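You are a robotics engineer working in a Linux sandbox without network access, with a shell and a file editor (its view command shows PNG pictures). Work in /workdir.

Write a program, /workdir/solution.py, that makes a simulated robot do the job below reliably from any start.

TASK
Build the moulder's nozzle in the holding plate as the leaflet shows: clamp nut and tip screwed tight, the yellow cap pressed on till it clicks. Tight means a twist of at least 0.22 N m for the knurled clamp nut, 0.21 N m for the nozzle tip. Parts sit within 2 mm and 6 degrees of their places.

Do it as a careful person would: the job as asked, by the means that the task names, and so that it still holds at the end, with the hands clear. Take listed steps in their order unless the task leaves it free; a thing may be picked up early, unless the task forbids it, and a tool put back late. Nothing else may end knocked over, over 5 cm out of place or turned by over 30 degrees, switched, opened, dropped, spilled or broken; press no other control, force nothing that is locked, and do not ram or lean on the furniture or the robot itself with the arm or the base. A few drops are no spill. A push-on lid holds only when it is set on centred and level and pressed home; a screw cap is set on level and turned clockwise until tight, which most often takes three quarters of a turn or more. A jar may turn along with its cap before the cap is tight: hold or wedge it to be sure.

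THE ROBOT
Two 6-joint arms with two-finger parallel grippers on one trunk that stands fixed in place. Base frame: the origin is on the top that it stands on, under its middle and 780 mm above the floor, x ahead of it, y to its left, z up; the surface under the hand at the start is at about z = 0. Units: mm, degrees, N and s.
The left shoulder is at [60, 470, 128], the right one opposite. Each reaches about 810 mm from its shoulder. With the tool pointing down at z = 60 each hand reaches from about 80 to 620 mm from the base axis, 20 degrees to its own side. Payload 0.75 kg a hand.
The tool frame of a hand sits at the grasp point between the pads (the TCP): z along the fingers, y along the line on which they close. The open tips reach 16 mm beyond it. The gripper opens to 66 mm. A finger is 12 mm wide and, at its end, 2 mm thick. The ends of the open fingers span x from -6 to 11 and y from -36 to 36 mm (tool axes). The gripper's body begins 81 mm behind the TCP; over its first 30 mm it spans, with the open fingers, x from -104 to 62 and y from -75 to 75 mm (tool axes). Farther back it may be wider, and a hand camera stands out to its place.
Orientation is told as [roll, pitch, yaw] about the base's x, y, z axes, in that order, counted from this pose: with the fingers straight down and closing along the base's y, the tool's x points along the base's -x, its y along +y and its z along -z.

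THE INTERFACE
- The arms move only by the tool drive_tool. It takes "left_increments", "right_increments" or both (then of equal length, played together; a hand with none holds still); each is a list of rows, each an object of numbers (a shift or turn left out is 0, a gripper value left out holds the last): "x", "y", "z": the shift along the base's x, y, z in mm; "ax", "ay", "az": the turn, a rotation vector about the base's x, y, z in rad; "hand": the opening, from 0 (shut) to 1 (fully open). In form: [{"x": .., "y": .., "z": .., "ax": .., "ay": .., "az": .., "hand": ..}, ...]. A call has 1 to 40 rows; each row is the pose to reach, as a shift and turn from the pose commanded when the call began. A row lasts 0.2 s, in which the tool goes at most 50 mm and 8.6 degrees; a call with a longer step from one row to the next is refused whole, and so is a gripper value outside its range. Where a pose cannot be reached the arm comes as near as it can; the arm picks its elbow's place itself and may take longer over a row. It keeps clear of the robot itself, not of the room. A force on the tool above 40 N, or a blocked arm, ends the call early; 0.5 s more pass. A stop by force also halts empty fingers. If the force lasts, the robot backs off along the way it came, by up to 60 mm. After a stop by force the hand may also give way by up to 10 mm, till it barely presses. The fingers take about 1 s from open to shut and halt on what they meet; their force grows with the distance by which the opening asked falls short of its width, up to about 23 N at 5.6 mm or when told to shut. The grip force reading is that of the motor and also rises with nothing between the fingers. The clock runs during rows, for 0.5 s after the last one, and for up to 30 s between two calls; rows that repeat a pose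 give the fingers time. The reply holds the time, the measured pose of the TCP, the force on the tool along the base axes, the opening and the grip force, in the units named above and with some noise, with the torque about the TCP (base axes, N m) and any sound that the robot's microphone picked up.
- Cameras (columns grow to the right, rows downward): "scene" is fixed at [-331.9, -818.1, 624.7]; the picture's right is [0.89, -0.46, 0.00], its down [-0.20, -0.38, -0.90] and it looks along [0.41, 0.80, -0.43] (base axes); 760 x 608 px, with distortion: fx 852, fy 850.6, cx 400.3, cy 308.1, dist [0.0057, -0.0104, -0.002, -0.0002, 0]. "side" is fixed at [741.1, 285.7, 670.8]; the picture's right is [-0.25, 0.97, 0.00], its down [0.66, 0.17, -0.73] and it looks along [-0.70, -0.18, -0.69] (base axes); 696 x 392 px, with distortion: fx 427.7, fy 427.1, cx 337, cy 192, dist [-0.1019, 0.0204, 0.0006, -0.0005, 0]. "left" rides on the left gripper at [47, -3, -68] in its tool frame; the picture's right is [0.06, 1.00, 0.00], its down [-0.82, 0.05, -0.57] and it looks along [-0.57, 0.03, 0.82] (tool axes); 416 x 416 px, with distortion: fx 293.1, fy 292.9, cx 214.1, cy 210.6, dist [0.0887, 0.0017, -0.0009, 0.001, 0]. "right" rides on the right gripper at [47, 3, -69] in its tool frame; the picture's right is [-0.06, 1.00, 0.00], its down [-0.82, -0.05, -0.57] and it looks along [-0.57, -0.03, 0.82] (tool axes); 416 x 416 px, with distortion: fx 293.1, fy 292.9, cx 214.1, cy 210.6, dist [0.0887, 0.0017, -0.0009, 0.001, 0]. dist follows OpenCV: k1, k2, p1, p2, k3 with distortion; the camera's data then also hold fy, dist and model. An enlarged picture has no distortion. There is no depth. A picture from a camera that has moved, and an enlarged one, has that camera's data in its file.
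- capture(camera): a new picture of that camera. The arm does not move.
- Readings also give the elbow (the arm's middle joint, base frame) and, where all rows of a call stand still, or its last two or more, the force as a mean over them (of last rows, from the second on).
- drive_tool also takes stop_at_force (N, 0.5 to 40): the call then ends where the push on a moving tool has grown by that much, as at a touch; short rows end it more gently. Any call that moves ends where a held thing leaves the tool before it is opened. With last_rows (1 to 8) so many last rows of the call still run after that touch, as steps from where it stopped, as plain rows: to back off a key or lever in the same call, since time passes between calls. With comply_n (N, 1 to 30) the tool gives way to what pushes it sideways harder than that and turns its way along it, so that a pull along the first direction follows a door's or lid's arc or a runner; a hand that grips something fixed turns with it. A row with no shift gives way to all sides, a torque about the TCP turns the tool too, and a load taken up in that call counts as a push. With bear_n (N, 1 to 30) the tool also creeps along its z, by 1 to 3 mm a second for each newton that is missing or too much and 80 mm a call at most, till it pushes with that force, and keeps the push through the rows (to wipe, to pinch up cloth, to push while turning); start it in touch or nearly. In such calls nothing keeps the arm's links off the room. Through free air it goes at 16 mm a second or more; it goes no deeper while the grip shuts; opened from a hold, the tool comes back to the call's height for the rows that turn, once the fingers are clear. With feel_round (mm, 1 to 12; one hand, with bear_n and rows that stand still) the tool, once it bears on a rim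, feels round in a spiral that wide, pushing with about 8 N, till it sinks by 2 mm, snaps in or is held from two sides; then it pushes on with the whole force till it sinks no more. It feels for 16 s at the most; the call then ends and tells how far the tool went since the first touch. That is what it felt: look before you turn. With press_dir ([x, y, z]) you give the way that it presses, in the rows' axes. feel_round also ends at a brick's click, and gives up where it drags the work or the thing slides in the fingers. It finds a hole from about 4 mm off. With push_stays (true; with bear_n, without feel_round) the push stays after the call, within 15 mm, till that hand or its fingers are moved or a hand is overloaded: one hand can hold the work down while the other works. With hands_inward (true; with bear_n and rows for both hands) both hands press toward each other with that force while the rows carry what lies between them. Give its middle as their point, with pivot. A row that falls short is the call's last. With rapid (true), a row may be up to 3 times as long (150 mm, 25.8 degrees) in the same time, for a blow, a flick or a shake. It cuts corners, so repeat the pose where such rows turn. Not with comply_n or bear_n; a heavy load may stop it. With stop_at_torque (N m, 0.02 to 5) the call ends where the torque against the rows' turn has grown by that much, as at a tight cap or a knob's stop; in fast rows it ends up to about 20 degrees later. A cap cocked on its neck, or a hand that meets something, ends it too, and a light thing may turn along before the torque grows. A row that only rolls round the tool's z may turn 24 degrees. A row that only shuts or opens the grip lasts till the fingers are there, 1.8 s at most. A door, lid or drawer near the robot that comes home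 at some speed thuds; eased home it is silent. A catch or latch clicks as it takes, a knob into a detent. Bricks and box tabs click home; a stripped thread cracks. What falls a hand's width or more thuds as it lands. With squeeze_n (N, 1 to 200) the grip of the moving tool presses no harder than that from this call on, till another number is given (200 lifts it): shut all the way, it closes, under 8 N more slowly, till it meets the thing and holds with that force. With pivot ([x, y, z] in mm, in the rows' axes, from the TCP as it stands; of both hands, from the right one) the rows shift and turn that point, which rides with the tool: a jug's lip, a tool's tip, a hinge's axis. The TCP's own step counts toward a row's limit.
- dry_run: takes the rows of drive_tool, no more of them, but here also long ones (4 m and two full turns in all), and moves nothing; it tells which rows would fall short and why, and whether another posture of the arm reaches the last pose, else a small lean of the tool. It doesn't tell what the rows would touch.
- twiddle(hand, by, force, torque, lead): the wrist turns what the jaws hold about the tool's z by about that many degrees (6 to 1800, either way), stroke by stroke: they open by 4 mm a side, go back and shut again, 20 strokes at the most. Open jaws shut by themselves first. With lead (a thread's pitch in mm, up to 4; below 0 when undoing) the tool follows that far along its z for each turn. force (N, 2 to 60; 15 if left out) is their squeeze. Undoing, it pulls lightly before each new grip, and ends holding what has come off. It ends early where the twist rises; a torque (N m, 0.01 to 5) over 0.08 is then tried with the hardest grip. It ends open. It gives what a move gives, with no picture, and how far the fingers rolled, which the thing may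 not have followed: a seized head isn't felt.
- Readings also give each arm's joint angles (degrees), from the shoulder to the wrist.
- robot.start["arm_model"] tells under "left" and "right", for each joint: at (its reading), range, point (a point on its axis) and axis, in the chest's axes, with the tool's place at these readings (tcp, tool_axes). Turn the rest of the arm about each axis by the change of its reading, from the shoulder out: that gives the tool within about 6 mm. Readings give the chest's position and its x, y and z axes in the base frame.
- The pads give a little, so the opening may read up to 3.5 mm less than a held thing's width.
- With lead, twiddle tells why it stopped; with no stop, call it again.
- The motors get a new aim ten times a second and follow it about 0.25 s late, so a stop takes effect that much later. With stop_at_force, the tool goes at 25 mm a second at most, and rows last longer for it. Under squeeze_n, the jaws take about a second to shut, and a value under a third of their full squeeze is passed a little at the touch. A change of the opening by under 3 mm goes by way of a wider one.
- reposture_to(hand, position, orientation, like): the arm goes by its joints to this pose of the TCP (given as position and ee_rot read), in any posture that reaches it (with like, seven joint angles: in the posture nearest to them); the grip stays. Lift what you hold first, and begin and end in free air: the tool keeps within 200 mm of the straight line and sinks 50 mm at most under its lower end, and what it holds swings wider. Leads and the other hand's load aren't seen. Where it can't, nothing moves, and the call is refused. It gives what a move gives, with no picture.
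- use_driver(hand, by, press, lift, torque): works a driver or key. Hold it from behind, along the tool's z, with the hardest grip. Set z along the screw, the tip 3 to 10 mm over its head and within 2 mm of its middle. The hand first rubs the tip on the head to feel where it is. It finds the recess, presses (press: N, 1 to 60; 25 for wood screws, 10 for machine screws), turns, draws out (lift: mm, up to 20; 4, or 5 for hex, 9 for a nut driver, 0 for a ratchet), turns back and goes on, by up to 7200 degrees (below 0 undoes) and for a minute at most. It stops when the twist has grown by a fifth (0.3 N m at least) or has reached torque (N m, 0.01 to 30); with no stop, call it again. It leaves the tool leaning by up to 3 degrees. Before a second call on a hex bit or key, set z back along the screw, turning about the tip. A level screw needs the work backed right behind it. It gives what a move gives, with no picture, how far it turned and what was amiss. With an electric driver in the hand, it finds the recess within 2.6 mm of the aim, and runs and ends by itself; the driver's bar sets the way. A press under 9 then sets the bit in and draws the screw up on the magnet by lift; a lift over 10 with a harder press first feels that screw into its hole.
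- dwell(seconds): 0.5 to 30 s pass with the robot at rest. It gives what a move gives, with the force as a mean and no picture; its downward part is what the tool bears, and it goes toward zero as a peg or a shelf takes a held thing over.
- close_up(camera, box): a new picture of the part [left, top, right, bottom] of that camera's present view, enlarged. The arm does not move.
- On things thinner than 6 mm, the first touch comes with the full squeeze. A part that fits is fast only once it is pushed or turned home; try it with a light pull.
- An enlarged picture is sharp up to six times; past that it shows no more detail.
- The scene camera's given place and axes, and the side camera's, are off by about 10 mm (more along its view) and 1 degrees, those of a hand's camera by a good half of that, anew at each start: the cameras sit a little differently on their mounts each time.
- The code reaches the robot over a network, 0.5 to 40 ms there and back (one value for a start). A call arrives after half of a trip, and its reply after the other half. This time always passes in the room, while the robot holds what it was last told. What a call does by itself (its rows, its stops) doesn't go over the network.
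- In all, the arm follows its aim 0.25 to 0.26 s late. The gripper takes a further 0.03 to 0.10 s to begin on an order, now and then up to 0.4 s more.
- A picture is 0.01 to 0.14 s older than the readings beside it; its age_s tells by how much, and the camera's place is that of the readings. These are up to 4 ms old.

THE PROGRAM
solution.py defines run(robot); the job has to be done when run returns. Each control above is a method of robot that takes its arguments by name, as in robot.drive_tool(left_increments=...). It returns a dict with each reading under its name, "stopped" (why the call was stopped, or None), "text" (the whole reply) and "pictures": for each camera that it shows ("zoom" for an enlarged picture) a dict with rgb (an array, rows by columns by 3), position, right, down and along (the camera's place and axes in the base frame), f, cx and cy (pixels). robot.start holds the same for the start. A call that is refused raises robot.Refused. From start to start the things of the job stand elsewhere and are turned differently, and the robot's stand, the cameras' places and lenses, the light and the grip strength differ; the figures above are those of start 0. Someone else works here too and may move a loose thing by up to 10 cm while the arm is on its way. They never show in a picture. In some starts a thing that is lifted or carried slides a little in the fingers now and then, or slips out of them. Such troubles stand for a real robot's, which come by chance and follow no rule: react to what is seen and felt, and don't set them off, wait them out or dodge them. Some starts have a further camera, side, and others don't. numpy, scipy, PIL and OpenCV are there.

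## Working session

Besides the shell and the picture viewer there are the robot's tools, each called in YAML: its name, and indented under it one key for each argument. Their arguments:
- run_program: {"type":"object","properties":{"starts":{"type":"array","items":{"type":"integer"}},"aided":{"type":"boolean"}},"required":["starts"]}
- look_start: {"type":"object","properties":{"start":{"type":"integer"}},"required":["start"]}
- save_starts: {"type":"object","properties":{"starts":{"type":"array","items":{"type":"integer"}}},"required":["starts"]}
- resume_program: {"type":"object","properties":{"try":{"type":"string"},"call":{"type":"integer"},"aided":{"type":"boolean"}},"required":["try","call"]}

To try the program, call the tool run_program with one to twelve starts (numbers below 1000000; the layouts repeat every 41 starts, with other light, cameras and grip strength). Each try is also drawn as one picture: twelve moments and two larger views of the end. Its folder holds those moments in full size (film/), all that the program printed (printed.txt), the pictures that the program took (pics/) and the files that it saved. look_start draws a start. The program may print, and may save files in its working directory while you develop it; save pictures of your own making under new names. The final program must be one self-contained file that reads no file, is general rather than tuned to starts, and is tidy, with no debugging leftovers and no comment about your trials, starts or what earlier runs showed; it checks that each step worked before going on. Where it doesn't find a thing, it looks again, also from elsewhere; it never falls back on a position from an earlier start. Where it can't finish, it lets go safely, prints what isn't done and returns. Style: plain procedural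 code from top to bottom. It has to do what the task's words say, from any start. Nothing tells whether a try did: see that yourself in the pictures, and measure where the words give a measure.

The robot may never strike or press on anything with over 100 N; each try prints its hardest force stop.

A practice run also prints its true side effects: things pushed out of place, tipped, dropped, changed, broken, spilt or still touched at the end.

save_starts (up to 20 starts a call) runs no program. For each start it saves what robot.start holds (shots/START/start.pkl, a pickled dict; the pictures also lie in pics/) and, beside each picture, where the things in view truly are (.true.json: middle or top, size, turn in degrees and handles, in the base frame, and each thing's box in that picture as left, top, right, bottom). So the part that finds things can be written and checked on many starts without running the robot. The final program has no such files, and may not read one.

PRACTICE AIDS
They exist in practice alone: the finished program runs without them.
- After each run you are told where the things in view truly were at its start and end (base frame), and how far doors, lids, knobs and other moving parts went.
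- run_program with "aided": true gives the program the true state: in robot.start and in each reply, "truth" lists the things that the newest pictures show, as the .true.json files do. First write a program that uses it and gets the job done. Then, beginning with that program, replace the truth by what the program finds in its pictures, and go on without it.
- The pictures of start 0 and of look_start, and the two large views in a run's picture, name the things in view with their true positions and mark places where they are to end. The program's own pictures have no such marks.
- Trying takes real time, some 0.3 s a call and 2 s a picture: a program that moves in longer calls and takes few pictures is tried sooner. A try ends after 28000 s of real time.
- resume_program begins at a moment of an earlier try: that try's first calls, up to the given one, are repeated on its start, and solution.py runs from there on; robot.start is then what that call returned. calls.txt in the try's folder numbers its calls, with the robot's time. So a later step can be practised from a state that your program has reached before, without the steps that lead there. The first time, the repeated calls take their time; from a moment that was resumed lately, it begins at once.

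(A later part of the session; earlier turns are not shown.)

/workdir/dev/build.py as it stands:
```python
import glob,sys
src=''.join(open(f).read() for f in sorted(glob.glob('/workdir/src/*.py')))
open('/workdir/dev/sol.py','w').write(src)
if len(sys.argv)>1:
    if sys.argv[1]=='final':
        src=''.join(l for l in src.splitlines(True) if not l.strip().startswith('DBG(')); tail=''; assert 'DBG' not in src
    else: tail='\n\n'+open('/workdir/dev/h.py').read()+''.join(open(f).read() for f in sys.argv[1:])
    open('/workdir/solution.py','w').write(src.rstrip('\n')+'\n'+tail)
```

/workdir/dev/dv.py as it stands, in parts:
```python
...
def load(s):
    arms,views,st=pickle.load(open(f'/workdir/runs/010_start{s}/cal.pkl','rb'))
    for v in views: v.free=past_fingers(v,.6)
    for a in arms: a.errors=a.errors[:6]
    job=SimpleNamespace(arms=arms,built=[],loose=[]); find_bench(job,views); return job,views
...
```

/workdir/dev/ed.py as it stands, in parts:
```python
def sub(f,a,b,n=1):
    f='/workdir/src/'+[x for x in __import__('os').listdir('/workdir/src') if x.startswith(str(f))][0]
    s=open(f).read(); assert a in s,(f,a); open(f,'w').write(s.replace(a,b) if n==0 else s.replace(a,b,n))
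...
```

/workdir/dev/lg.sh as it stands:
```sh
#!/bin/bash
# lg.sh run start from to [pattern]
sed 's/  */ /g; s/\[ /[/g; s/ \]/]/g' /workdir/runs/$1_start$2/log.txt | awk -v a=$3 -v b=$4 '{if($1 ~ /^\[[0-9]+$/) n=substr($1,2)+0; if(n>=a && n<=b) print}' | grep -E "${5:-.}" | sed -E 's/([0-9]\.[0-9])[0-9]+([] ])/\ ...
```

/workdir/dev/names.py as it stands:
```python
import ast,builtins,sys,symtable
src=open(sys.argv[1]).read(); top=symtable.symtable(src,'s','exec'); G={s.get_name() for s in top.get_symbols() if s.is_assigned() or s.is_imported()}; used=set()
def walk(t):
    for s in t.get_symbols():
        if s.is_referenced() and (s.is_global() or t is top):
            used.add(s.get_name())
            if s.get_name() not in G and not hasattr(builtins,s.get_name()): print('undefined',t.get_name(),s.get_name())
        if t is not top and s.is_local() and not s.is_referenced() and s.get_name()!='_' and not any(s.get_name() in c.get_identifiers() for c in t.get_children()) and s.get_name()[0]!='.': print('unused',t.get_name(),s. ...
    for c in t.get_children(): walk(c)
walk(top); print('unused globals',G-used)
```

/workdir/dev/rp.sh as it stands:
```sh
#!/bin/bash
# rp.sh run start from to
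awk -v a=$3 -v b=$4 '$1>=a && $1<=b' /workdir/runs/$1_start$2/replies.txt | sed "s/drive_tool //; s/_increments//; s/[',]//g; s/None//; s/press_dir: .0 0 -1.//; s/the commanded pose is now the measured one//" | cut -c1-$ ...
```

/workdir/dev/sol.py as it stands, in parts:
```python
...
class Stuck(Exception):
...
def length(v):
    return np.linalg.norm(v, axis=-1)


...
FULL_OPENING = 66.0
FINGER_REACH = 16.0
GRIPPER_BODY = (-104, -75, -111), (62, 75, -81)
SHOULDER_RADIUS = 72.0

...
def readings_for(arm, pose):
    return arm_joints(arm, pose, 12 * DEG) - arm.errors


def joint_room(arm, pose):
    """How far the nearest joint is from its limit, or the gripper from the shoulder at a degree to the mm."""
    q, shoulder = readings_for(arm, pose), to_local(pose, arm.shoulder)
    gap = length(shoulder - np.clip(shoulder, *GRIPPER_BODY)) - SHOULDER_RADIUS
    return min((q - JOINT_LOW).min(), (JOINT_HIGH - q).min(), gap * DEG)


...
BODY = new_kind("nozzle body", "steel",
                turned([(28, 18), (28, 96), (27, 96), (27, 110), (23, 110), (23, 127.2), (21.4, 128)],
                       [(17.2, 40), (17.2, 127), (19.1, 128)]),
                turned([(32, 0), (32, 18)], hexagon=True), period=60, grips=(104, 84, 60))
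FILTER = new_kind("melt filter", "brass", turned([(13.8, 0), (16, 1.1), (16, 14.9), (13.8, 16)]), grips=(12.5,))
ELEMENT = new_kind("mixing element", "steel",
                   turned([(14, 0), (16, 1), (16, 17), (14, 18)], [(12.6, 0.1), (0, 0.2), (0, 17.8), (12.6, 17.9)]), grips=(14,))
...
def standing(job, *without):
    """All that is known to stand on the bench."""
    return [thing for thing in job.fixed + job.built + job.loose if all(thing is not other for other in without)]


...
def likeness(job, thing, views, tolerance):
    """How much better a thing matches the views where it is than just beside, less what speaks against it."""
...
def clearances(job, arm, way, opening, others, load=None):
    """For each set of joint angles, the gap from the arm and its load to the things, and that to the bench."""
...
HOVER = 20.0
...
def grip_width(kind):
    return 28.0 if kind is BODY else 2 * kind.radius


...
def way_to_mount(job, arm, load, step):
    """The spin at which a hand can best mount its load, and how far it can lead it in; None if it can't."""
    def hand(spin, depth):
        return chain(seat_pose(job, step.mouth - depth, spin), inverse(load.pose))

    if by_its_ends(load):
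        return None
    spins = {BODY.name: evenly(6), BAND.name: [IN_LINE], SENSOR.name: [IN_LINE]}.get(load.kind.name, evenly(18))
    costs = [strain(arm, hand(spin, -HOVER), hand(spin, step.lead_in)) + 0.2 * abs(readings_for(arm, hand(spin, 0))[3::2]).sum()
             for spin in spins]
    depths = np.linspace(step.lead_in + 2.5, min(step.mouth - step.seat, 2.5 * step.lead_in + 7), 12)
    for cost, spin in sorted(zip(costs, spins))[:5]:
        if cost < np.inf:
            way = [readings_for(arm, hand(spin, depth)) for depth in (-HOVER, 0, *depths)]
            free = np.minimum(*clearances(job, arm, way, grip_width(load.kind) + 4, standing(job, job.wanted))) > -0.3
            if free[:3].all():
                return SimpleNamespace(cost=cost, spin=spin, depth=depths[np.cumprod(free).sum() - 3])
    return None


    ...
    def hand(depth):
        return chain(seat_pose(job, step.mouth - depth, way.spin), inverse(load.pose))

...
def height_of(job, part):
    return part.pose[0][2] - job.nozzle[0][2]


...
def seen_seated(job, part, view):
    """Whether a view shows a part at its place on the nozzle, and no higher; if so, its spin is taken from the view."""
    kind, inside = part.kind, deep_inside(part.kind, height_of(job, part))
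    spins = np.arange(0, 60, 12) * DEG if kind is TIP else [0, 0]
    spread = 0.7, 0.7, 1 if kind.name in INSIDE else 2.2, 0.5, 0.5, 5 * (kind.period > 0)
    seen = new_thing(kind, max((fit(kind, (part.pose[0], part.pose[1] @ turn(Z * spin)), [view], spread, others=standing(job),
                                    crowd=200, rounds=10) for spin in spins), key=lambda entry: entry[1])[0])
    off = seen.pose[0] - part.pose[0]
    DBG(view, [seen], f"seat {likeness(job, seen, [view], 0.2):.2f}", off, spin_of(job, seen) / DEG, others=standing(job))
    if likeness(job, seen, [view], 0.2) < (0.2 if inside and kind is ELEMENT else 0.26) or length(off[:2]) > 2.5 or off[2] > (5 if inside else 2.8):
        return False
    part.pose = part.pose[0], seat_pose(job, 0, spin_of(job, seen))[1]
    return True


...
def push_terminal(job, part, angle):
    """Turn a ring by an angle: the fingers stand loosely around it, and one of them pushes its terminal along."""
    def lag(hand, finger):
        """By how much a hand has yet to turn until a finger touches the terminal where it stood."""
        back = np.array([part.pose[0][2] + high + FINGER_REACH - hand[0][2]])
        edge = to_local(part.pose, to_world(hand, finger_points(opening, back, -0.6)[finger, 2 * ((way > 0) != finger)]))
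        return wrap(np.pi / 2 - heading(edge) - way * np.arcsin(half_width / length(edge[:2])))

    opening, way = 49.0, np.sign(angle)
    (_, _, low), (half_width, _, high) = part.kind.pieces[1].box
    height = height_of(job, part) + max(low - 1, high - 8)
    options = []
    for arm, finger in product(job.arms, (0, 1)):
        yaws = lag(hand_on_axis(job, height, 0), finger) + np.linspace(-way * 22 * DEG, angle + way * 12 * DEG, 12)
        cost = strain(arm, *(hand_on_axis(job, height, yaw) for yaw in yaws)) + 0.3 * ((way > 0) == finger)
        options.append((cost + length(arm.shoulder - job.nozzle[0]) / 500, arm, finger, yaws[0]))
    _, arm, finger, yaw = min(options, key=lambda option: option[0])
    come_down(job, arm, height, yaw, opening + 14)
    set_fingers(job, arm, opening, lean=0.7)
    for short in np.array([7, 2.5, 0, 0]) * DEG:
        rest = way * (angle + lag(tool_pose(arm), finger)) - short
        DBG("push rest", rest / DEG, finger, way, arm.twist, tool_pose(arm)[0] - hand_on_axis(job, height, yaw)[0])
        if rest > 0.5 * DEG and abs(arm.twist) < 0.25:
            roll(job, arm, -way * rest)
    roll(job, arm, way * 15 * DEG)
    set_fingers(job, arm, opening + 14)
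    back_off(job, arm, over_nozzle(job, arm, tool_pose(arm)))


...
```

run_program:
  starts: [1,3,46,22,65,27]

```text
start 1: the program ran to its end; ended at 807 s after 408 calls; force stops 0; side effects: none; picture: runs/032_start1/film.png
truly, at the start (base frame, mm): holding plate middle [261.0, 5.0, 16.0], turned -93.0 degrees; nozzle body middle [350.0, -130.0, 72.0], turned -90.0 degrees; melt filter middle [175.0, 45.0, 8.0], turned 126.0 degrees; mixing element middle [189.0, -125.0, 17.0], turned -90.0 degrees; mixing element middle [259.0, -229.0, 17.0], turned -90.0 degrees; mixing element middle [364.0, -24.0, 9.0], turned 71.0 degrees; mixing element middle [135.0, 120.0, 9.0], turned -79.0 degrees; insulating ring middle [216.0, 169.0, 13.0], turned 164.0 degrees; heater band middle [216.0, 243.0, 18.0], turned 0.0 degrees; heater band middle [288.0, 243.0, 18.0], turned 0.0 degrees; sensor ring middle [301.0, 126.0, 13.0], turned -174.0 degrees; heater band middle [350.0, 262.0, 18.0], turned 113.0 degrees; copper sealing ring middle [295.0, -119.0, 12.0], turned 58.0 degrees; knurled clamp nut middle [360.0, 145.0, 14.0], turned -90.0 degrees; nozzle tip middle [70.0, -214.0, 18.0], turned 24.0 degrees; tip cap middle [175.0, -48.0, 8.0], turned 83.0 degrees
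truly, at the end (base frame, mm): holding plate middle [261.0, 5.0, 16.0], turned -93.0 degrees; nozzle body middle [261.0, 5.0, 84.0], turned -153.0 degrees; melt filter middle [261.0, 5.0, 68.0], turned -97.0 degrees; mixing element middle [261.0, 4.0, 120.0], turned -127.0 degrees; mixing element middle [261.0, 4.0, 137.0], turned -92.0 degrees; mixing element middle [261.0, 4.0, 85.0], turned 85.0 degrees; mixing element middle [261.0, 4.0, 102.0], turned -162.0 degrees; insulating ring middle [216.0, 169.0, 13.0], turned 164.0 degrees; heater band middle [266.0, 5.0, 48.0], turned -89.0 degrees; heater band middle [288.0, 243.0, 18.0], turned 0.0 degrees; sensor ring middle [301.0, 126.0, 13.0], turned -174.0 degrees; heater band middle [350.0, 262.0, 18.0], turned 113.0 degrees; copper sealing ring middle [295.0, -119.0, 12.0], turned 58.0 degrees; knurled clamp nut middle [360.0, 146.0, 14.0], turned -95.0 degrees; nozzle tip middle [70.0, -214.0, 18.0], turned 24.0 degrees; tip cap middle [175.0, -48.0, 8.0], turned 83.0 degrees
heater band: it has turned too far in the fingers
heater band: it has turned too far in the fingers
Stopped: it slipped out of the fingers. Not done: knurled clamp nut, insulating ring, heater band, heater band, sensor ring, copper sealing ring, nozzle tip, tip cap

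start 3: the program ran to its end; ended at 712 s after 341 calls; force stops 0; side effects: none; picture: runs/032_start3/film.png
truly, at the start (base frame, mm): holding plate middle [302.0, 14.0, 16.0], turned -180.0 degrees; nozzle body middle [176.0, -218.0, 72.0], turned -71.0 degrees; melt filter middle [81.0, 212.0, 8.0], turned -91.0 degrees; mixing element middle [98.0, 158.0, 9.0], turned -62.0 degrees; mixing element middle [31.0, -101.0, 9.0], turned 136.0 degrees; mixing element middle [219.0, -171.0, 17.0], turned 73.0 degrees; mixing element middle [235.0, -108.0, 17.0], turned 2.0 degrees; insulating ring middle [223.0, 172.0, 13.0], turned 125.0 degrees; heater band middle [216.0, 243.0, 18.0], turned 0.0 degrees; heater band middle [230.0, 345.0, 10.0], turned -142.0 degrees; sensor ring middle [290.0, 139.0, 13.0], turned 180.0 degrees; heater band middle [323.0, 251.0, 18.0], turned -119.0 degrees; copper sealing ring middle [302.0, -188.0, 12.0], turned -4.0 degrees; knurled clamp nut middle [360.0, 145.0, 14.0], turned -90.0 degrees; nozzle tip middle [347.0, -104.0, 26.0], turned 18.0 degrees; tip cap middle [254.0, -270.0, 16.0], turned -80.0 degrees
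truly, at the end (base frame, mm): holding plate middle [302.0, 14.0, 16.0], turned -180.0 degrees; nozzle body middle [302.0, 14.0, 84.0], turned 177.0 degrees; melt filter middle [302.0, 14.0, 68.0], turned -53.0 degrees; mixing element middle [302.0, 14.0, 120.0], turned -141.0 degrees; mixing element middle [302.0, 14.0, 137.0], turned -3.0 degrees; mixing element middle [302.0, 14.0, 85.0], turned 51.0 degrees; mixing element middle [302.0, 14.0, 102.0], turned 108.0 degrees; insulating ring middle [223.0, 172.0, 13.0], turned 125.0 degrees; heater band middle [216.0, 243.0, 18.0], turned 0.0 degrees; heater band middle [302.0, 9.0, 48.0], turned 179.0 degrees; sensor ring middle [290.0, 139.0, 13.0], turned 180.0 degrees; heater band middle [323.0, 251.0, 18.0], turned -119.0 degrees; copper sealing ring middle [302.0, -188.0, 12.0], turned -4.0 degrees; knurled clamp nut middle [302.0, 14.0, 122.0], turned 20.0 degrees; nozzle tip middle [347.0, -104.0, 26.0], turned 18.0 degrees; tip cap middle [254.0, -270.0, 16.0], turned -80.0 degrees
Stopped: enough. Not done: knurled clamp nut, insulating ring, heater band, heater band, sensor ring, copper sealing ring, nozzle tip, tip cap

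start 46: the program ran to its end; ended at 461 s after 243 calls; force stops 0; side effects: none; picture: runs/032_start46/film.png
truly, at the start (base frame, mm): holding plate middle [285.0, 100.0, 16.0], turned -90.0 degrees; nozzle body middle [134.0, -176.0, 64.0], turned 178.0 degrees; melt filter middle [176.0, 73.0, 8.0], turned -12.0 degrees; mixing element middle [315.0, -75.0, 17.0], turned -4.0 degrees; mixing element middle [42.0, 154.0, 9.0], turned -165.0 degrees; mixing element middle [130.0, 12.0, 9.0], turned 117.0 degrees; mixing element middle [204.0, 2.0, 17.0], turned -146.0 degrees; insulating ring middle [214.0, 206.0, 13.0], turned 82.0 degrees; heater band middle [234.0, 439.0, 10.0], turned -109.0 degrees; heater band middle [254.0, 323.0, 18.0], turned -94.0 degrees; sensor ring middle [290.0, 239.0, 13.0], turned 180.0 degrees; heater band middle [350.0, 295.0, 18.0], turned -84.0 degrees; copper sealing ring middle [387.0, -167.0, 12.0], turned -144.0 degrees; knurled clamp nut middle [346.0, 215.0, 14.0], turned 92.0 degrees; nozzle tip middle [91.0, 116.0, 18.0], turned -41.0 degrees; tip cap middle [219.0, -133.0, 16.0], turned 163.0 degrees
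truly, at the end (base frame, mm): holding plate middle [285.0, 100.0, 16.0], turned -90.0 degrees; nozzle body middle [285.0, 100.0, 84.0], turned 90.0 degrees; melt filter middle [285.0, 100.0, 68.0], turned 51.0 degrees; mixing element middle [286.0, 100.0, 85.0], turned 152.0 degrees; mixing element middle [285.0, 100.0, 137.0], turned -112.0 degrees; mixing element middle [286.0, 100.0, 102.0], turned -150.0 degrees; mixing element middle [286.0, 100.0, 120.0], turned 154.0 degrees; insulating ring middle [214.0, 206.0, 13.0], turned 82.0 degrees; heater band middle [234.0, 439.0, 10.0], turned -109.0 degrees; heater band middle [254.0, 323.0, 18.0], turned -94.0 degrees; sensor ring middle [290.0, 239.0, 13.0], turned 180.0 degrees; heater band middle [113.0, -135.0, 10.0], turned 150.0 degrees; copper sealing ring middle [387.0, -167.0, 12.0], turned -144.0 degrees; knurled clamp nut middle [346.0, 215.0, 14.0], turned 92.0 degrees; nozzle tip middle [91.0, 116.0, 18.0], turned -41.0 degrees; tip cap middle [219.0, -133.0, 16.0], turned 163.0 degrees
Stopped: the hand didn't get to its place. Not done: heater band, knurled clamp nut, insulating ring, heater band, heater band, sensor ring, copper sealing ring, nozzle tip, tip cap

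start 22: the program ran to its end; ended at 458 s after 235 calls; force stops 0; side effects: none; picture: runs/032_start22/film.png
truly, at the start (base frame, mm): holding plate middle [257.0, 3.0, 16.0], turned 2.0 degrees; nozzle body middle [300.0, -184.0, 72.0], turned -53.0 degrees; melt filter middle [404.0, -173.0, 8.0], turned -109.0 degrees; mixing element middle [115.0, -225.0, 9.0], turned -156.0 degrees; mixing element middle [99.0, 214.0, 9.0], turned 46.0 degrees; mixing element middle [353.0, -236.0, 17.0], turned -14.0 degrees; mixing element middle [242.0, -131.0, 17.0], turned -144.0 degrees; insulating ring middle [230.0, 172.0, 13.0], turned 143.0 degrees; heater band middle [216.0, 243.0, 18.0], turned 0.0 degrees; heater band middle [307.0, 229.0, 18.0], turned 157.0 degrees; sensor ring middle [290.0, 139.0, 13.0], turned 180.0 degrees; heater band middle [230.0, 342.0, 10.0], turned -99.0 degrees; copper sealing ring middle [143.0, -24.0, 4.0], turned -159.0 degrees; knurled clamp nut middle [360.0, 145.0, 14.0], turned -90.0 degrees; nozzle tip middle [72.0, 110.0, 18.0], turned 90.0 degrees; tip cap middle [388.0, -220.0, 16.0], turned 24.0 degrees
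truly, at the end (base frame, mm): holding plate middle [257.0, 3.0, 16.0], turned 2.0 degrees; nozzle body middle [257.0, 3.0, 84.0], turned -118.0 degrees; melt filter middle [257.0, 2.0, 68.0], turned 91.0 degrees; mixing element middle [257.0, 3.0, 120.0], turned 172.0 degrees; mixing element middle [257.0, 3.0, 102.0], turned 37.0 degrees; mixing element middle [257.0, 3.0, 85.0], turned -127.0 degrees; mixing element middle [257.0, 3.0, 137.0], turned -124.0 degrees; insulating ring middle [230.0, 172.0, 13.0], turned 144.0 degrees; heater band middle [216.0, 243.0, 18.0], turned 0.0 degrees; heater band middle [108.0, -127.0, 10.0], turned -30.0 degrees; sensor ring middle [290.0, 139.0, 13.0], turned -180.0 degrees; heater band middle [230.0, 342.0, 10.0], turned -99.0 degrees; copper sealing ring middle [143.0, -24.0, 4.0], turned -159.0 degrees; knurled clamp nut middle [360.0, 145.0, 14.0], turned -90.0 degrees; nozzle tip middle [72.0, 110.0, 18.0], turned 90.0 degrees; tip cap middle [388.0, -220.0, 16.0], turned 24.0 degrees
Stopped: the hand didn't get to its place. Not done: heater band, knurled clamp nut, insulating ring, heater band, heater band, sensor ring, copper sealing ring, nozzle tip, tip cap

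start 65: the program ran to its end; ended at 813 s after 372 calls; force stops 0; side effects: none; picture: runs/032_start65/film.png
truly, at the start (base frame, mm): holding plate middle [291.0, 8.0, 16.0], turned -89.0 degrees; nozzle body middle [163.0, -65.0, 64.0], turned -8.0 degrees; melt filter middle [186.0, -9.0, 8.0], turned 89.0 degrees; mixing element middle [164.0, -288.0, 9.0], turned 80.0 degrees; mixing element middle [358.0, -261.0, 17.0], turned -1.0 degrees; mixing element middle [306.0, -177.0, 17.0], turned -62.0 degrees; mixing element middle [343.0, -129.0, 17.0], turned -143.0 degrees; insulating ring middle [218.0, 161.0, 13.0], turned -37.0 degrees; heater band middle [212.0, 319.0, 10.0], turned 162.0 degrees; heater band middle [220.0, 237.0, 18.0], turned -133.0 degrees; sensor ring middle [290.0, 139.0, 13.0], turned -180.0 degrees; heater band middle [353.0, 264.0, 18.0], turned 62.0 degrees; copper sealing ring middle [280.0, -124.0, 12.0], turned 140.0 degrees; knurled clamp nut middle [360.0, 145.0, 14.0], turned -90.0 degrees; nozzle tip middle [42.0, -120.0, 18.0], turned 47.0 degrees; tip cap middle [76.0, -185.0, 8.0], turned -6.0 degrees
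truly, at the end (base frame, mm): holding plate middle [291.0, 8.0, 16.0], turned -89.0 degrees; nozzle body middle [291.0, 8.0, 84.0], turned -152.0 degrees; melt filter middle [291.0, 8.0, 68.0], turned 30.0 degrees; mixing element middle [292.0, 8.0, 120.0], turned -32.0 degrees; mixing element middle [292.0, 8.0, 102.0], turned -109.0 degrees; mixing element middle [292.0, 8.0, 85.0], turned 155.0 degrees; mixing element middle [292.0, 8.0, 137.0], turned -125.0 degrees; insulating ring middle [218.0, 161.0, 13.0], turned -37.0 degrees; heater band middle [212.0, 319.0, 10.0], turned 162.0 degrees; heater band middle [220.0, 237.0, 18.0], turned -133.0 degrees; sensor ring middle [290.0, 139.0, 13.0], turned 180.0 degrees; heater band middle [296.0, 8.0, 48.0], turned -91.0 degrees; copper sealing ring middle [280.0, -124.0, 12.0], turned 140.0 degrees; knurled clamp nut middle [291.0, 8.0, 122.0], turned 157.0 degrees; nozzle tip middle [42.0, -120.0, 18.0], turned 47.0 degrees; tip cap middle [76.0, -185.0, 8.0], turned -6.0 degrees
melt filter: it isn't where it was seen
Stopped: enough. Not done: knurled clamp nut, insulating ring, heater band, heater band, sensor ring, copper sealing ring, nozzle tip, tip cap

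start 27: the program ran to its end; ended at 1179 s after 565 calls; force stops 8, the hardest at 44 N; side effects: none; picture: runs/032_start27/film.png
truly, at the start (base frame, mm): holding plate middle [285.0, 0.0, 16.0], turned -90.0 degrees; nozzle body middle [293.0, -136.0, 72.0], turned 175.0 degrees; melt filter middle [68.0, 229.0, 8.0], turned -160.0 degrees; mixing element middle [144.0, -34.0, 9.0], turned 172.0 degrees; mixing element middle [132.0, 92.0, 9.0], turned 17.0 degrees; mixing element middle [262.0, -233.0, 17.0], turned -138.0 degrees; mixing element middle [145.0, 6.0, 9.0], turned 7.0 degrees; insulating ring middle [226.0, 111.0, 13.0], turned 126.0 degrees; heater band middle [215.0, 269.0, 18.0], turned -138.0 degrees; heater band middle [288.0, 243.0, 18.0], turned 0.0 degrees; sensor ring middle [290.0, 139.0, 13.0], turned 180.0 degrees; heater band middle [360.0, 243.0, 18.0], turned 0.0 degrees; copper sealing ring middle [202.0, 5.0, 4.0], turned -180.0 degrees; knurled clamp nut middle [350.0, 165.0, 14.0], turned -16.0 degrees; nozzle tip middle [369.0, -166.0, 26.0], turned 8.0 degrees; tip cap middle [231.0, -165.0, 16.0], turned -34.0 degrees
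truly, at the end (base frame, mm): holding plate middle [285.0, 0.0, 16.0], turned -90.0 degrees; nozzle body middle [285.0, 0.0, 84.0], turned 87.0 degrees; melt filter middle [285.0, -1.0, 68.0], turned -38.0 degrees; mixing element middle [285.0, 0.0, 85.0], turned -62.0 degrees; mixing element middle [285.0, 0.0, 120.0], turned 52.0 degrees; mixing element middle [285.0, 0.0, 137.0], turned 11.0 degrees; mixing element middle [285.0, 0.0, 102.0], turned 56.0 degrees; insulating ring middle [226.0, 111.0, 13.0], turned 126.0 degrees; heater band middle [290.0, -1.0, 48.0], turned -92.0 degrees; heater band middle [288.0, 243.0, 18.0], turned 0.0 degrees; sensor ring middle [290.0, 139.0, 13.0], turned 180.0 degrees; heater band middle [360.0, 243.0, 18.0], turned 0.0 degrees; copper sealing ring middle [202.0, 5.0, 4.0], turned -180.0 degrees; knurled clamp nut middle [285.0, 0.0, 122.0], turned -76.0 degrees; nozzle tip middle [369.0, -166.0, 26.0], turned 8.0 degrees; tip cap middle [231.0, -165.0, 16.0], turned -34.0 degrees
heater band: it has turned too far in the fingers
heater band: it has turned too far in the fingers
Stopped: enough. Not done: knurled clamp nut, insulating ring, heater band, heater band, sensor ring, copper sealing ring, nozzle tip, tip cap
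```

```bash
cd /workdir; uptime; for d in runs/032_start* runs/030_start{54,57}; do echo $d $(stat -c %y $d/solution.py | cut -c12-19) $(ls -tr --time-style=full-iso -l $d/ck_* | head -1 | awk '{print substr($7,1,8)}') $(stat -c %y $d/log.txt | cut -c12-19) $(stat -c %y $d/film.png | cut -c12-19) $(grep 'END cpu' $d/log.txt) $(ls $d/pics/*.png | wc -l); done; for s in 1 3 46 22 65 27; do echo == $s; grep -B1 PROBE runs/032_start$s/log.txt | grep -v '^--' | sed 's/  */ /g' | paste - - | awk '{printf "%s %s z%s %s; ", $(NF-1), $4, $(NF-6), $NF}'; echo; done
```

```text
 09:55:06 up 20:23,  0 users,  load average: 0.12, 0.05, 0.46
runs/032_start1 09:13:53 09:19:57 09:39:13 00:00:00 [408 807s] END cpu 155.43 125
runs/032_start22 09:13:26 09:19:23 09:32:45 00:00:00 [235 458s] END cpu 121.14 79
runs/032_start27 09:13:29 09:19:51 09:53:47 00:00:00 [565 1179s] END cpu 168.08 136
runs/032_start3 09:13:27 09:19:26 09:37:46 00:00:00 [341 712s] END cpu 129.7 98
runs/032_start46 09:13:53 09:19:56 09:32:47 00:00:00 [243 461s] END cpu 116.23 80
runs/032_start65 09:13:28 09:19:34 09:40:27 00:00:00 [372 812s] END cpu 147.3 108
runs/030_start54 08:15:24 08:23:04 08:58:45 00:00:00 [655 1414s] END cpu 213.19 177
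runs/030_start57 08:15:54 08:24:27 08:55:52 00:00:00 [621 1283s] END cpu 219.85 170
== 1
nofilter 0.15 z-0.61] False; nofilter 0.20 z0.87] False; nofilter 0.20 z-2.09] False; notfull 0.17 z1.95] False; notfull 0.25 z1.88] False; notfull 0.28 z2.38] True; notfull 0.18 z2.47] False; notfull 0.24 z2.58] False; notfull 0.27 z2.05] True; full 0.57 z-0.31] True; full 0.56 z0.58] True; full 0.59 z0.22] True; 
== 3
nofilter 0.22 z] False; nofilter 0.23 z-1.85] False; nofilter 0.21 z-0.94] False; notfull 0.27 z] False; notfull 0.26 z3.36] False; notfull 0.25 z2.76] False; notfull 0.27 z2.08] True; notfull 0.24 z2.46] False; notfull 0.21 z] False; full 0.56 z0.22] True; full 0.53 z0.13] True; full 0.45 z] True; 
== 46
nofilter 0.22 z0.41] False; nofilter 0.22 z-0.37] False; nofilter 0.22 z0.96] False; notfull 0.25 z3.06] False; notfull 0.25 z2.67] False; notfull 0.27 z2.34] True; notfull 0.24 z2.58] False; notfull 0.25 z1.42] False; notfull 0.29 z2.73] True; full 0.62 z-0.25] True; full 0.56 z0.04] True; full 0.63 z] True; 
== 22
nofilter 0.23 z0.89] False; nofilter 0.22 z0.37] False; nofilter 0.23 z-1.12] False; notfull 0.25 z2.12] False; notfull 0.22 z] False; notfull 0.22 z1.96] False; notfull 0.28 z2.71] True; notfull 0.28 z2.42] True; notfull 0.23 z-1.36] False; full 0.62 z0.54] True; full 0.54 z-0.28] True; full 0.44 z0.15] True; 
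== 65
nofilter 0.22 z-0.62] False; nofilter 0.23 z] False; nofilter 0.17 z-0.86] False; notfull 0.17 z2.41] False; notfull 0.22 z2.11] False; notfull 0.30 z2.23] True; notfull 0.24 z1.67] False; notfull 0.26 z1.74] False; notfull 0.26 z1.96] True; full 0.58 z-0.36] True; full 0.51 z0.04] True; full 0.57 z0.16] True; 
== 27
nofilter 0.22 z-0.42] False; nofilter 0.21 z] False; nofilter 0.23 z-0.94] False; notfull 0.24 z3.16] False; notfull 0.26 z3.37] False; notfull 0.26 z2.57] False; notfull 0.22 z2.94] False; notfull 0.27 z2.87] False; notfull 0.22 z2.76] False; full 0.47 z0.15] True; full 0.63 z0.13] True; full 0.60 z0.05] True; 
```

```bash
cd /workdir; dev/lg.sh 032 27 225 470 'grip|load|SETB|set down|INJ|WANT|depth|opening|pick|FOUND' 140 | head -70; grep -n -i "force" runs/032_start27/replies.txt | cut -c1-8 | tr '\n' ' ' | head -c 300; echo; grep -h -E "INJECT nut|FOUND" runs/032_start*/log.txt
```

```text
[226 460s] pick 0.54 [0.63 -1.5 -0.9]
[227 463s] grip miss [0.56 0.51 1.0]
[230 466s] load 0.60 k0 [-0.03 1.3 -0.2] [1.7 -1.0 -0.0] 19.1
[230 466s] set down [133.99 -118.43 19.9] 90.0
[232 470s] load 0.58 k0 [0.36 -0.3 -0.5] [0.8 0.0 0.7] 19.1
[242 493s] WANT heater band [131.83 -131.74 19.0] 90.0 0.48
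[242 493s] grip right lean 45.0 0.71 room 7.04 3.1 1.49
[245 498s] pick 0.74 [0.02 0.5 0.5]
[247 502s] grip miss [-0.13 -1.11 0.8]
[250 506s] load 0.80 k0 [-0.51 0.0 -0.6] [-0.3 0.2 -0.9] 38.5
[252 512s] load 0.77 k0 [0.01 0.0 0.1] [-0.4 0.0 0.3] 38.4
[253 512s] SETBACK it has turned too far in the fingers
[255 514s] load 0.78 k0 [-0.01 -0.0 0.0] [0.0 0.0 0.0] 38.4
[256 514s] SETBACK it has turned too far in the fingers
[256 514s] set down [124. -118. 0.] 0.0
[259 526s] load 0.74 k0 [-0.04 -0.0 0.0] [-0.1 -0.3 0.2] 38.4
[269 542s] WANT heater band [123.6 -117.21 0.] 0.0 0.58
[269 542s] grip right lean 9.0 0.16 room 9.0 1.26 0.51
[272 551s] pick 0.78 [-0.27 -0.6 -0.0]
[273 553s] grip miss [0.04 -0.54 0.5]
[276 556s] load 0.73 k0 [-0.14 0.0 -0.3] [-0.5 -0.1 -0.0] 39.1
[279 567s] load 0.75 k0 [-0.26 -0.0 0.2] [0.8 -0.4 -4.4] 38.4
[283 576s] depth 95.61 -0.7 
[456 922s] pick 0.61 [-0.47 0.1 2.0]
[457 924s] grip miss [0.02 1.29 -0.8]
[460 927s] load 0.61 k0 [0.24 0.0 0.2] [-0. -0.4 -2.7] 44.0
[464 942s] INJECT nut [304.27 53.05 75.6] 0.01
208:301  227:323  243:342  261:363  278:383  294:402  312:423  328:442  
[464 942s] INJECT nut [304.27  53.05  75.61] 0.01
[478 977s] FOUND [304.2   53.16  27.87] 3.5
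[250 493s] INJECT nut [247.27  -5.79  30.97] -2.77
[264 521s] FOUND [246.46  -6.39  24.4 ] 1.3
[274 577s] INJECT nut [319.79  63.28  28.83] -0.8
[290 616s] FOUND [319.78  62.94  25.95] 3.5
```

```bash
cd /workdir; dev/lg.sh 032 27 283 345 '.' 130 | head -34; dev/rp.sh 032 27 292 306 170; dev/lg.sh 032 1 395 410 . 130; dev/rp.sh 032 1 400 407 150
```

```text
[283 576s] down 104.05 [1.22 1.5 -95.6] 1.0
[283 576s] depth 95.61 -0.7 
[288 593s] nozzle l [0.7 0.6] [-1.42 -0.33 -0.0] -0.5
[288 593s] seat 0.59 [0.35 1.1 1.1] 7.34
[290 597s] plate 0.7 [-0.22 0.97 -0.5] 0.44
[290 597s] nozzle l [0.5 0.7 0.5] [0.5 0.43 1.18] 0.11
[290 597s] spins [7.66] 0
[290 597s] body spin 0.0
[297 613s] nozzle r [0.5] [1.73 -0.81 0.5] 0.67
[301 622s] came down [1.82 3.38 11.6]
[302 623s] push rest 30.49 1 -1.0 0.01 [2.3 4.2 11.6]
[303 625s] push rest 4.42 1 -1.0 0.02 [4.9 2.1 11.8]
[304 626s] push rest 3.18 1 -1.0 0.01 [5.0 2.1 11.9]
[305 627s] push rest 1.47 1 -1.0 0.04 [4.8 2.4 11.9]
[311 639s] plate 0.71 [-1.39 0.5 -1.6] 0.47
[311 639s] nozzle r [0.5 0.7 0.3] [0.43 0.01 0.4] -0.52
[311 639s] spins [-18.63] 0
[311 639s] body spin 0.0
[318 656s] nozzle l [0.5] [-0.18 0.49 1.9] 1.39
[323 667s] came down [2.37 -1.17 12.]
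[324 668s] push rest 39.99 0 1.0 -0.05 [2.6 -1.8 11.7]
[325 670s] push rest 9.72 0 1.0 -0.03 [2.1 -1.5 11.7]
[326 671s] push rest 4.07 0 1.0 0.03 [1.3 -1.8 11.8]
[327 672s] push rest 0.41 0 1.0 0.03 [1.5 -1.9 11.7]
[332 682s] plate 0.77 [-1.7 0.02 -2.7] -0.56
[332 682s] nozzle l [0.5 0.9 0.4] [1.11 0.09 2.0] 0.65
[332 682s] spins [-17.84] 0
[332 682s] body spin 0.0
[338 695s] nozzle l [0.5] [0.75 -0.27 0.5] 1.15
[342 704s] came down [2.78 -3.62 12.0]
[343 706s] push rest 41.51 0 1.0 0.0 [2.69 -3.4 12.1]
[344 708s] push rest 11.95 0 1.0 0.02 [2.8 -3.7 12.1]
[345 709s] push rest 3.74 0 1.0 0.02 [2.6 -3.7 12.1]
292 604.9 {left: 29} ([304.0 495.7 250.9] [-1.3 -0.7 0.0] [5.3 0.6 4.1] [0.05 0.24 0.0] 66.1)  []
293 609.6 {right: 20} ([284.9 4.0 167.7] [2.2 0.2 7.3] [1.9 3.6 4.2] [-0.2 0.09 -0.01] 63.4)  []
295 612.0 {right: 9 rapid: True} ([285.4 5.1 160.7] [-1.4 -0.7 157.1] [4.4 9.7 3.8] [-0.16 0.14 -0.01] 63.4)  []
296 612.9 {right: 2} ([285.4 5.0 160.7] [-1.4 -0.7 157.3] [2.8 6.1 2.2] [-0.05 0.02 -0.02] 63.4)  []
298 617.4 {right: 18} ([282.4 8.0 75.6] [-3.3 -0.9 157.5] [3.2 4.2 15.7] [-0.12 -0.06 0.02] 63.4)  []
299 619.0 {right: 5} ([283.0 7.8 75.7] [-3.6 -1.4 157.1] [0.0 2.2 23.0] [-0.21 -0.23 0.02] 63.4)  []
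300 620.5 {right: 5} ([282.8 7.7 75.6] [-4.2 -1.4 157.0] [1.2 2.8 32.2] [-0.3 -0.23 -0.02] 63.4)  []
301 622.1 {right: 5} ([283.6 8.5 76.1] [-4.7 -1.3 157.1] [-4.2 -8.0 -1.6] [0.12 -0.11 0.0] 63.4) stopped in row 5 (right hand): the force on the tool passed its limit at 
302 623.3 {right: 2} ([284.1 9.4 76.1] [-5.0 -1.2 157.1] [2.6 3.5 2.0] [-0.16 0.16 0.01] 49.6)  [stops so far: 1 the hardest at 41 N]
303 624.8 {right: 5} ([286.8 7.3 76.3] [-3.5 -3.4 126.8] [0.1 -3.0 1.4] [-0.09 -0.02 0.02] 49.8)  [stops so far: 1 the hardest at 41 N]
304 625.8 {right: 2} ([286.9 7.3 76.4] [-3.3 -3.8 122.1] [1.8 0.5 3.0] [-0.23 0.08 0.01] 49.8)  [stops so far: 1 the hardest at 41 N]
305 626.7 {right: 2} ([286.7 7.6 76.4] [-3.1 -4.0 119.3] [2.6 4.0 2.7] [-0.24 0.07 0.04] 49.8)  [stops so far: 1 the hardest at 41 N]
306 627.7 {right: 2} ([284.0 8.4 76.3] [-2.8 -4.0 117.5] [-4.5 -7.2 -1.7] [0.2 -0.05 -0.04] 49.8)  [stops so far: 1 the hardest at 41 N]
[397 783s] nozzle l [0.5 0.7] [1. -0.7 0.8] -0.08
[397 783s] seat 0.57 [-0.4 0.23 -1.0] 2.89
[399 787s] plate 0.78 [-1.98 0.3 -1.1] -0.48
[399 787s] nozzle l [0.5 0.8 0.5] [0.79 0.26 0.6] -0.58
[399 787s] spins [4.27] 0
[399 787s] body spin 0.0
[400 788s] CHECKPOINT knurled clamp nut
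[403 793s] pick 0.61 [1.23 0.2 -0.3]
[405 797s] grip miss [-0.49 -0.37 -0.1]
[407 801s] Traceback (most recent call last):
 File "solution.py", line 1895, in run
 build(job, steps[0])
 ~~~~~^^^^^^^^^^^^^^^
 File "solution.py", line 2009, in build
 arm = fetch(job, step); O = []
 File "solution.py", line 1991, in fetch
 job.setbacks = 0; job.wanted = locate(job, step.kind); g = choose_grip(job, job.wanted, step); pick_up(job, job.wanted, g); retur
 ~~~~~~~^^^^^^^^^^^^^^^^^^^^
 File "solution.py", line 1399, in pick_up
 glide(job, arm, shifted(hand, 30 * (pose[1][:, 2] if on_nozzle(job, pose[0]) else unit(back + Z))), 8)
 ~~~~~^^^^^^^^^^^^^^^^^^^^^^^^^^^^^^^^^^^^^^^^^^^^^^^^^^^^^^^^^^^^^^^^^^^^^^^^^^^^^^^^^^^^^^^^^^^^^^^^^
 File "solution.py", line 271, in glide
 return follow(job, [(arm, straight_way(arm, tool_pose(arm), pose, pace))], touching)
 File "solution.py", line 244, in follow
 done = play(job, [(arm, aims + aims[-1:]) for arm, _, aims, _ in led])
 File "solution.py", line 218, in play
 raise Lost("it slipped out of the fingers")
<run_path>.Lost: it slipped out of the fingers
[408 807s] END cpu 155.43
400 788.2 dwell {seconds: 0.5}  []
401 789.9 {left: 2} ([315.5 1.7 99.9] [-1.6 -11.4 175.0] [0.1 -0.7 -1.6] [0.02 -0.07 0.01] 66.1)  []
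402 792.7 {left: 11} ([356.8 147.1 66.0] [0.4 -0.5 -169.9] [6.4 -7.6 -0.2] [0.12 0.22 0.05] 66.1)  []
404 794.9 {left: 7} ([355.6 144.2 30.8] [0.1 -0.3 -170.3] [0.3 0.3 2.9] [0.18 0.18 0.0] 66.1)  []
405 796.6 {left: 6} ([356.2 145.5 30.9] [0.3 -0.6 -169.3] [0.2 -0.4 4.0] [0.14 0.19 0.01] 66.1)  []
406 798.5 {left: 2 squeeze_n: 200} ([356.2 145.4 31.0] [0.3 -0.6 -168.8] [-0.3 0.2 0.7] [-0.02 0.02 0.01] 44.0)  []
407 801.0 {left: 5} ([355.4 144.4 61.4] [0.3 -0.1 -169.9] [-0.4 1.3 -0.9] [-0.16 -0.15 -0.05] 0.0) stopped in row 5 (left hand): the held thing left t
```

```bash
cd /workdir; grep -h -A1 "came down" runs/030_start*/log.txt runs/029_start*/log.txt | grep -B1 "push rest" | grep "came down" | sed 's/\]$//' | awk '{print $NF}' | sort -n | tail -12 | tr '\n' ' '; cd dev; python3 - <<'E'
from ed import *
sub('70','''    if likeness(job, seen, [view], 0.2) < (0.2 if inside and kind is ELEMENT else 0.26) or length(off[:2]) > 2.5 or off[2] > (5 if inside else 2.8):''','''    least = {FILTER.name: 0.33, ELEMENT.name: 0.2 if inside else 0.37}.get(kind.name, 0.26)
    if likeness(job, seen, [view], 0.2) < least or length(off[:2]) > 2.5 or off[2] > (5 if inside else 2.8):''')
sub('60','''            way = [readings_for(arm, hand(spin, depth)) for depth in (-HOVER, 0, *depths)]
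            free = np.minimum(*clearances(job, arm, way, grip_width(load.kind) + 4, standing(job, job.wanted))) > -0.3
''','''            hands = [hand(spin, depth) for depth in (-HOVER, 0, *depths)]
            way = [readings_for(arm, pose) for pose in hands]
            free = np.minimum(*clearances(job, arm, way, grip_width(load.kind) + 4, standing(job, job.wanted))) > -0.3
            free &= [joint_room(arm, pose) > 0 for pose in hands]
''')
sub('10','FINGER_REACH = 16.0\n','FINGER_REACH = 16.0\nFINGER_LENGTH = 89.0\n')
sub('80','height = height_of(job, part) + max(low - 1, high - 8)','height = max(height_of(job, part) + max(low - 1, high - 8), BODY.height - FINGER_LENGTH)')
E
cat ../src/20_pictures.py ../src/30_calibration.py
```

```text
2.55 2.62 2.64 2.66 2.7 2.9 3.22 3.29 3.36 3.77 4.06 4.18 # ---------------------------------------------------------------- pictures


def camera_pose(picture):
    u, _, v = np.linalg.svd(np.array([picture["right"], picture["down"], picture["along"]]).T)
    return np.array(picture["position"]), u @ v


def new_view(arm, picture):
    rgb = np.ascontiguousarray(picture["rgb"], np.uint8)
    f, cx, cy = picture["f"], picture["cx"], picture["cy"]
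    if "dist" in picture:
        lens = np.array([[f, 0, cx], [0, picture["fy"], cy], [0, 0, 1]])
        maps = cv2.initUndistortRectifyMap(lens, np.array(picture["dist"], float), None,
                                           np.array([[f, 0, cx], [0, f, cy], [0, 0, 1]]), rgb.shape[1::-1], cv2.CV_32F)
        rgb = cv2.remap(rgb, *maps, cv2.INTER_CUBIC, borderMode=cv2.BORDER_REPLICATE)
    view = SimpleNamespace(arm=arm, q=arm.q, opening=arm.opening, rgb=rgb, f=f, centre=np.array([cx, cy]), distances=None)
    place_view(view)
    view.free = past_fingers(view, 0.6)
    return view


def place_view(view):
    view.tool = arm_pose(view.arm, view.q + view.arm.errors)
    view.pose = chain(view.tool, view.arm.mount)


def wide_view(job, arm):
    return new_view(arm, job.robot.capture(camera=arm.side)["pictures"][arm.side])


def close_view(job, arm, point, radius):
    """An enlarged picture of what lies within radius of a point."""
    lens = arm.lens
    size = min(lens["rgb"].shape[:2])
    local = to_local(chain(tool_pose(arm), arm.mount), point)
    depth = max(local[2], 10.0)
    half = np.clip(lens["f"] * radius * length(local) / depth ** 2, size / 12, size / 2)
    middle = np.clip(local[:2] / depth * lens["f"] + [lens["cx"], lens["cy"]], half, size - half)
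    box = np.r_[middle - half, middle + half].round().astype(int).tolist()
    return new_view(arm, job.robot.close_up(camera=arm.side, box=box)["pictures"]["zoom"])


def project(view, points):
    local = to_local(view.pose, points)
    return local[..., :2] / np.maximum(local[..., 2:], 1.0) * view.f + view.centre


def sight_lines(view, pixels):
    """Unit directions, in the camera's axes, of the lines of sight through pixels."""
    flat = (pixels - view.centre) / view.f
    return unit(np.concatenate([flat, np.ones_like(flat[..., :1])], -1))


def sample(image, pixels):
    """The image's values at pixels (any shape by 2), between pixels too."""
    flat = pixels.reshape(-1, 2).astype(np.float32)
    grid = np.concatenate([flat, np.zeros((256 - len(flat) % 256, 2), np.float32)]).reshape(-1, 256, 2)
    values = cv2.remap(image, grid, None, cv2.INTER_LINEAR, borderMode=cv2.BORDER_REPLICATE)
    return values.reshape(-1, *image.shape[2:])[:len(flat)].reshape(pixels.shape[:-1] + image.shape[2:])


def in_frame(view, pixels, margin=5):
    return np.all((pixels > margin) & (pixels < np.array(view.rgb.shape[1::-1]) - 1 - margin), -1)


# ---------------------------------------------------------------- self-calibration

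MAT_TOP = 8.0
MAP_CORNER, MAP_SHAPE = np.array([-60.0, -440.0]), (560, 1060)


def map_points(level):
    """The points of the bench map, one to a millimetre, at a height."""
    cells = np.indices(MAP_SHAPE).transpose(1, 2, 0) + MAP_CORNER
    return np.dstack([cells, np.broadcast_to(level, MAP_SHAPE)]).astype(np.float32)


def top_view(view, points):
    """The view as seen from straight above, and where it shows the bench."""
    pixels = project(view, points).astype(np.float32)
    near = length(points - view.pose[0]) < 1.6 * view.pose[0][2]
    shown = cv2.remap(past_fingers(view, 3.0), pixels, None, cv2.INTER_NEAREST) > 0
    return cv2.remap(view.rgb, pixels, None, cv2.INTER_CUBIC), shown & near & in_frame(view, pixels)


def is_blue(rgb):
    r, g, b = np.moveaxis(rgb.astype(np.float32), -1, 0)
    return (b > 1.35 * r + 6) & (b > 1.08 * g)


def landmarks(view, points):
    rgb, shown = top_view(view, points)
    grey = cv2.cvtColor(rgb, cv2.COLOR_RGB2GRAY)
    sift = cv2.SIFT_create(contrastThreshold=0.02, enable_precise_upscale=True)
    found = sift.detect(grey, cv2.erode(shown.astype(np.uint8), np.ones((13, 13))))
    found = [cv2.KeyPoint(*at, size, 0) for at, size in {(k.pt, k.size) for k in found if k.size < 16}]
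    if len(found) < 8:
        return None
    found, looks = sift.compute(grey, found)
    at = np.array([k.pt for k in found])
    places = np.c_[at[:, ::-1] + MAP_CORNER, np.full(len(at), MAT_TOP)]
    on_mat = sample(cv2.blur(is_blue(rgb).astype(np.float32), (15, 15)), at) > 0.4
    return SimpleNamespace(places=places, looks=looks, on_mat=on_mat, lines=sight_lines(view, project(view, places)))


def shared_landmarks(views, gate):
    """Rows of: two views, a landmark's line of sight in each, and whether it seems printed on a mat."""
    points = map_points(MAT_TOP)
    marks = [landmarks(view, points) for view in views]
    rows = [np.zeros((0, 9))]
    for (i, a), (j, b) in combinations([(i, m) for i, m in enumerate(marks) if m], 2):
        unlike = np.where(cdist(a.places, b.places) < gate, cdist(a.looks, b.looks), 400.0)
        best = unlike.argmin(1)
        first, second = np.sort(unlike, 1)[:, :2].T
        sure = np.flatnonzero((first < 0.75 * second) & (first < 220) & (unlike.argmin(0)[best] == np.arange(len(best))))
        if len(sure) >= 5:
            sure = sure[np.linspace(0, len(sure) - 1, min(len(sure), 50)).astype(int)]
            rows.append(np.c_[np.tile([i, j], (len(sure), 1)), a.lines[sure], b.lines[best[sure]], a.on_mat[sure]])
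    return np.concatenate(rows)


def landmark_gaps(views, shared):
    """By how much the two lines of sight to each landmark miss each other, in space and at the mats' height."""
    places, axes = (np.array([view.pose[k] for view in views]) for k in (0, 1))
    i, j = shared[:, :2].T.astype(int)
    a, b = np.einsum("nij,nj->ni", axes[i], shared[:, 2:5]), np.einsum("nij,nj->ni", axes[j], shared[:, 5:8])
    flat = places[i] + a * (MAT_TOP - places[i, 2:]) / a[:, 2:] - places[j] - b * (MAT_TOP - places[j, 2:]) / b[:, 2:]
    base = places[j] - places[i]
    return np.sum(flat * unit(np.cross(base, a + b)), 1), flat[:, :2]


def fingertips_seen(arm, views):
    """Where an arm's camera sees the point midway between the open fingertips, in its own frame."""
    corners = finger_points(FULL_OPENING, np.array([0, 14.0])).reshape(2, 4, 2, 3)
    edges = [along(a, b, 0.7) for near, _, far, _ in corners for a, b in (near, far, (near[0], far[0]))]
    fingers = SimpleNamespace(edges=np.concatenate(edges), pieces=[], middle=FINGER_REACH * Z, size=0)
    own = [SimpleNamespace(**{**vars(view), "pose": arm.mount, "free": view.free | 1}) for view in views if view.arm is arm]
    pose, _ = max((fit(fingers, (0 * Z, np.eye(3)), own, (1.5, 1, 2.5, 0, 0, 0.4), tolerance=0.3, crowd=100) for _ in range(3)),
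                  key=lambda entry: entry[1])
    return to_local(arm.mount, to_world(pose, fingers.middle))


def calibrate(job, views):
    """Find the joints' errors and the cameras' mounts from landmarks that several views share, and from the fingertips."""
    spread = np.tile(np.r_[np.array([1.5, 2, 2, 3, 2, 2]) * DEG, 3.5, 3.5, 9, np.full(3, 0.5 * DEG)], 2)

    def adopt(guess):
        for arm, values in zip(job.arms, (guess * spread).reshape(2, -1)):
            arm.errors = values[:6]
            arm.mount = chain(arm.given_mount, (values[6:9], turn(values[9:])))
        for view in views:
            place_view(view)

    def misfit(guess):
        adopt(guess)
        spatial, flat = landmark_gaps(views, shared)
        tip_gaps = [20 * (to_local(arm.mount, FINGER_REACH * Z) - seen) for arm, seen in zip(job.arms, tips)]
        return np.concatenate([spatial * weight * ~printed, (flat * (weight * printed)[:, None]).ravel(), guess, *tip_gaps])

    guess, tips = np.zeros(len(spread)), []
    adopt(guess)
    for gate, scales in ((110, (20, 10, 5, 2.5)), (30, (2, 1, 0.7, 0.6))):
        shared = shared_landmarks(views, gate)
        for scale in scales:
            if scale == 0.7:
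                tips = [fingertips_seen(arm, views) for arm in job.arms]
            spatial, flat = landmark_gaps(views, shared)
            printed = (shared[:, 8] > 0) & (length(flat) < 3 * scale)
            weight = 1 / np.hypot(scale, np.where(printed, length(flat), spatial))
            guess = least_squares(misfit, guess, max_nfev=4).x
            adopt(guess)
    DBG("calibrated", printed.sum(), np.median(length(flat[printed])))
    return printed.sum() > 100 and np.median(length(flat[printed])) < 1.5
```

```bash
cd /workdir/dev; python3 build.py; timeout 100 python3 p1.py 1 3 11 2>&1 | cut -c1-400 | tail -6; cd ..; python3 dev/build.py final; python3 dev/names.py solution.py; python3 -c "import solution"; wc solution.py; awk '{print length}' solution.py | sort -n | tail -1; cp solution.py dev/final_A.py
```

```text
3 t-0 t-150 t-15 t-45 12s
11 bod@91:r45,r8 t2 t-0 t30 t-0 13s
unused straight_way arm
unused edge_distances edges
unused edge_distances runs
unused find_terminal terminal
unused shared_landmarks points
unused genexpr k
unused standing without
unused colour_mask hues
unused best_views others
unused colour_share others
unused colour_share points
unused take_best shift
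unused take_best sway
unused forget thing
unused way_to_mount hand
unused sight_nozzle views
unused sight_nozzle point
unused sight_nozzle hiding
unused sight_nozzle tolerance
unused globals {'run'}
 1873 11610 90813 solution.py
144
```

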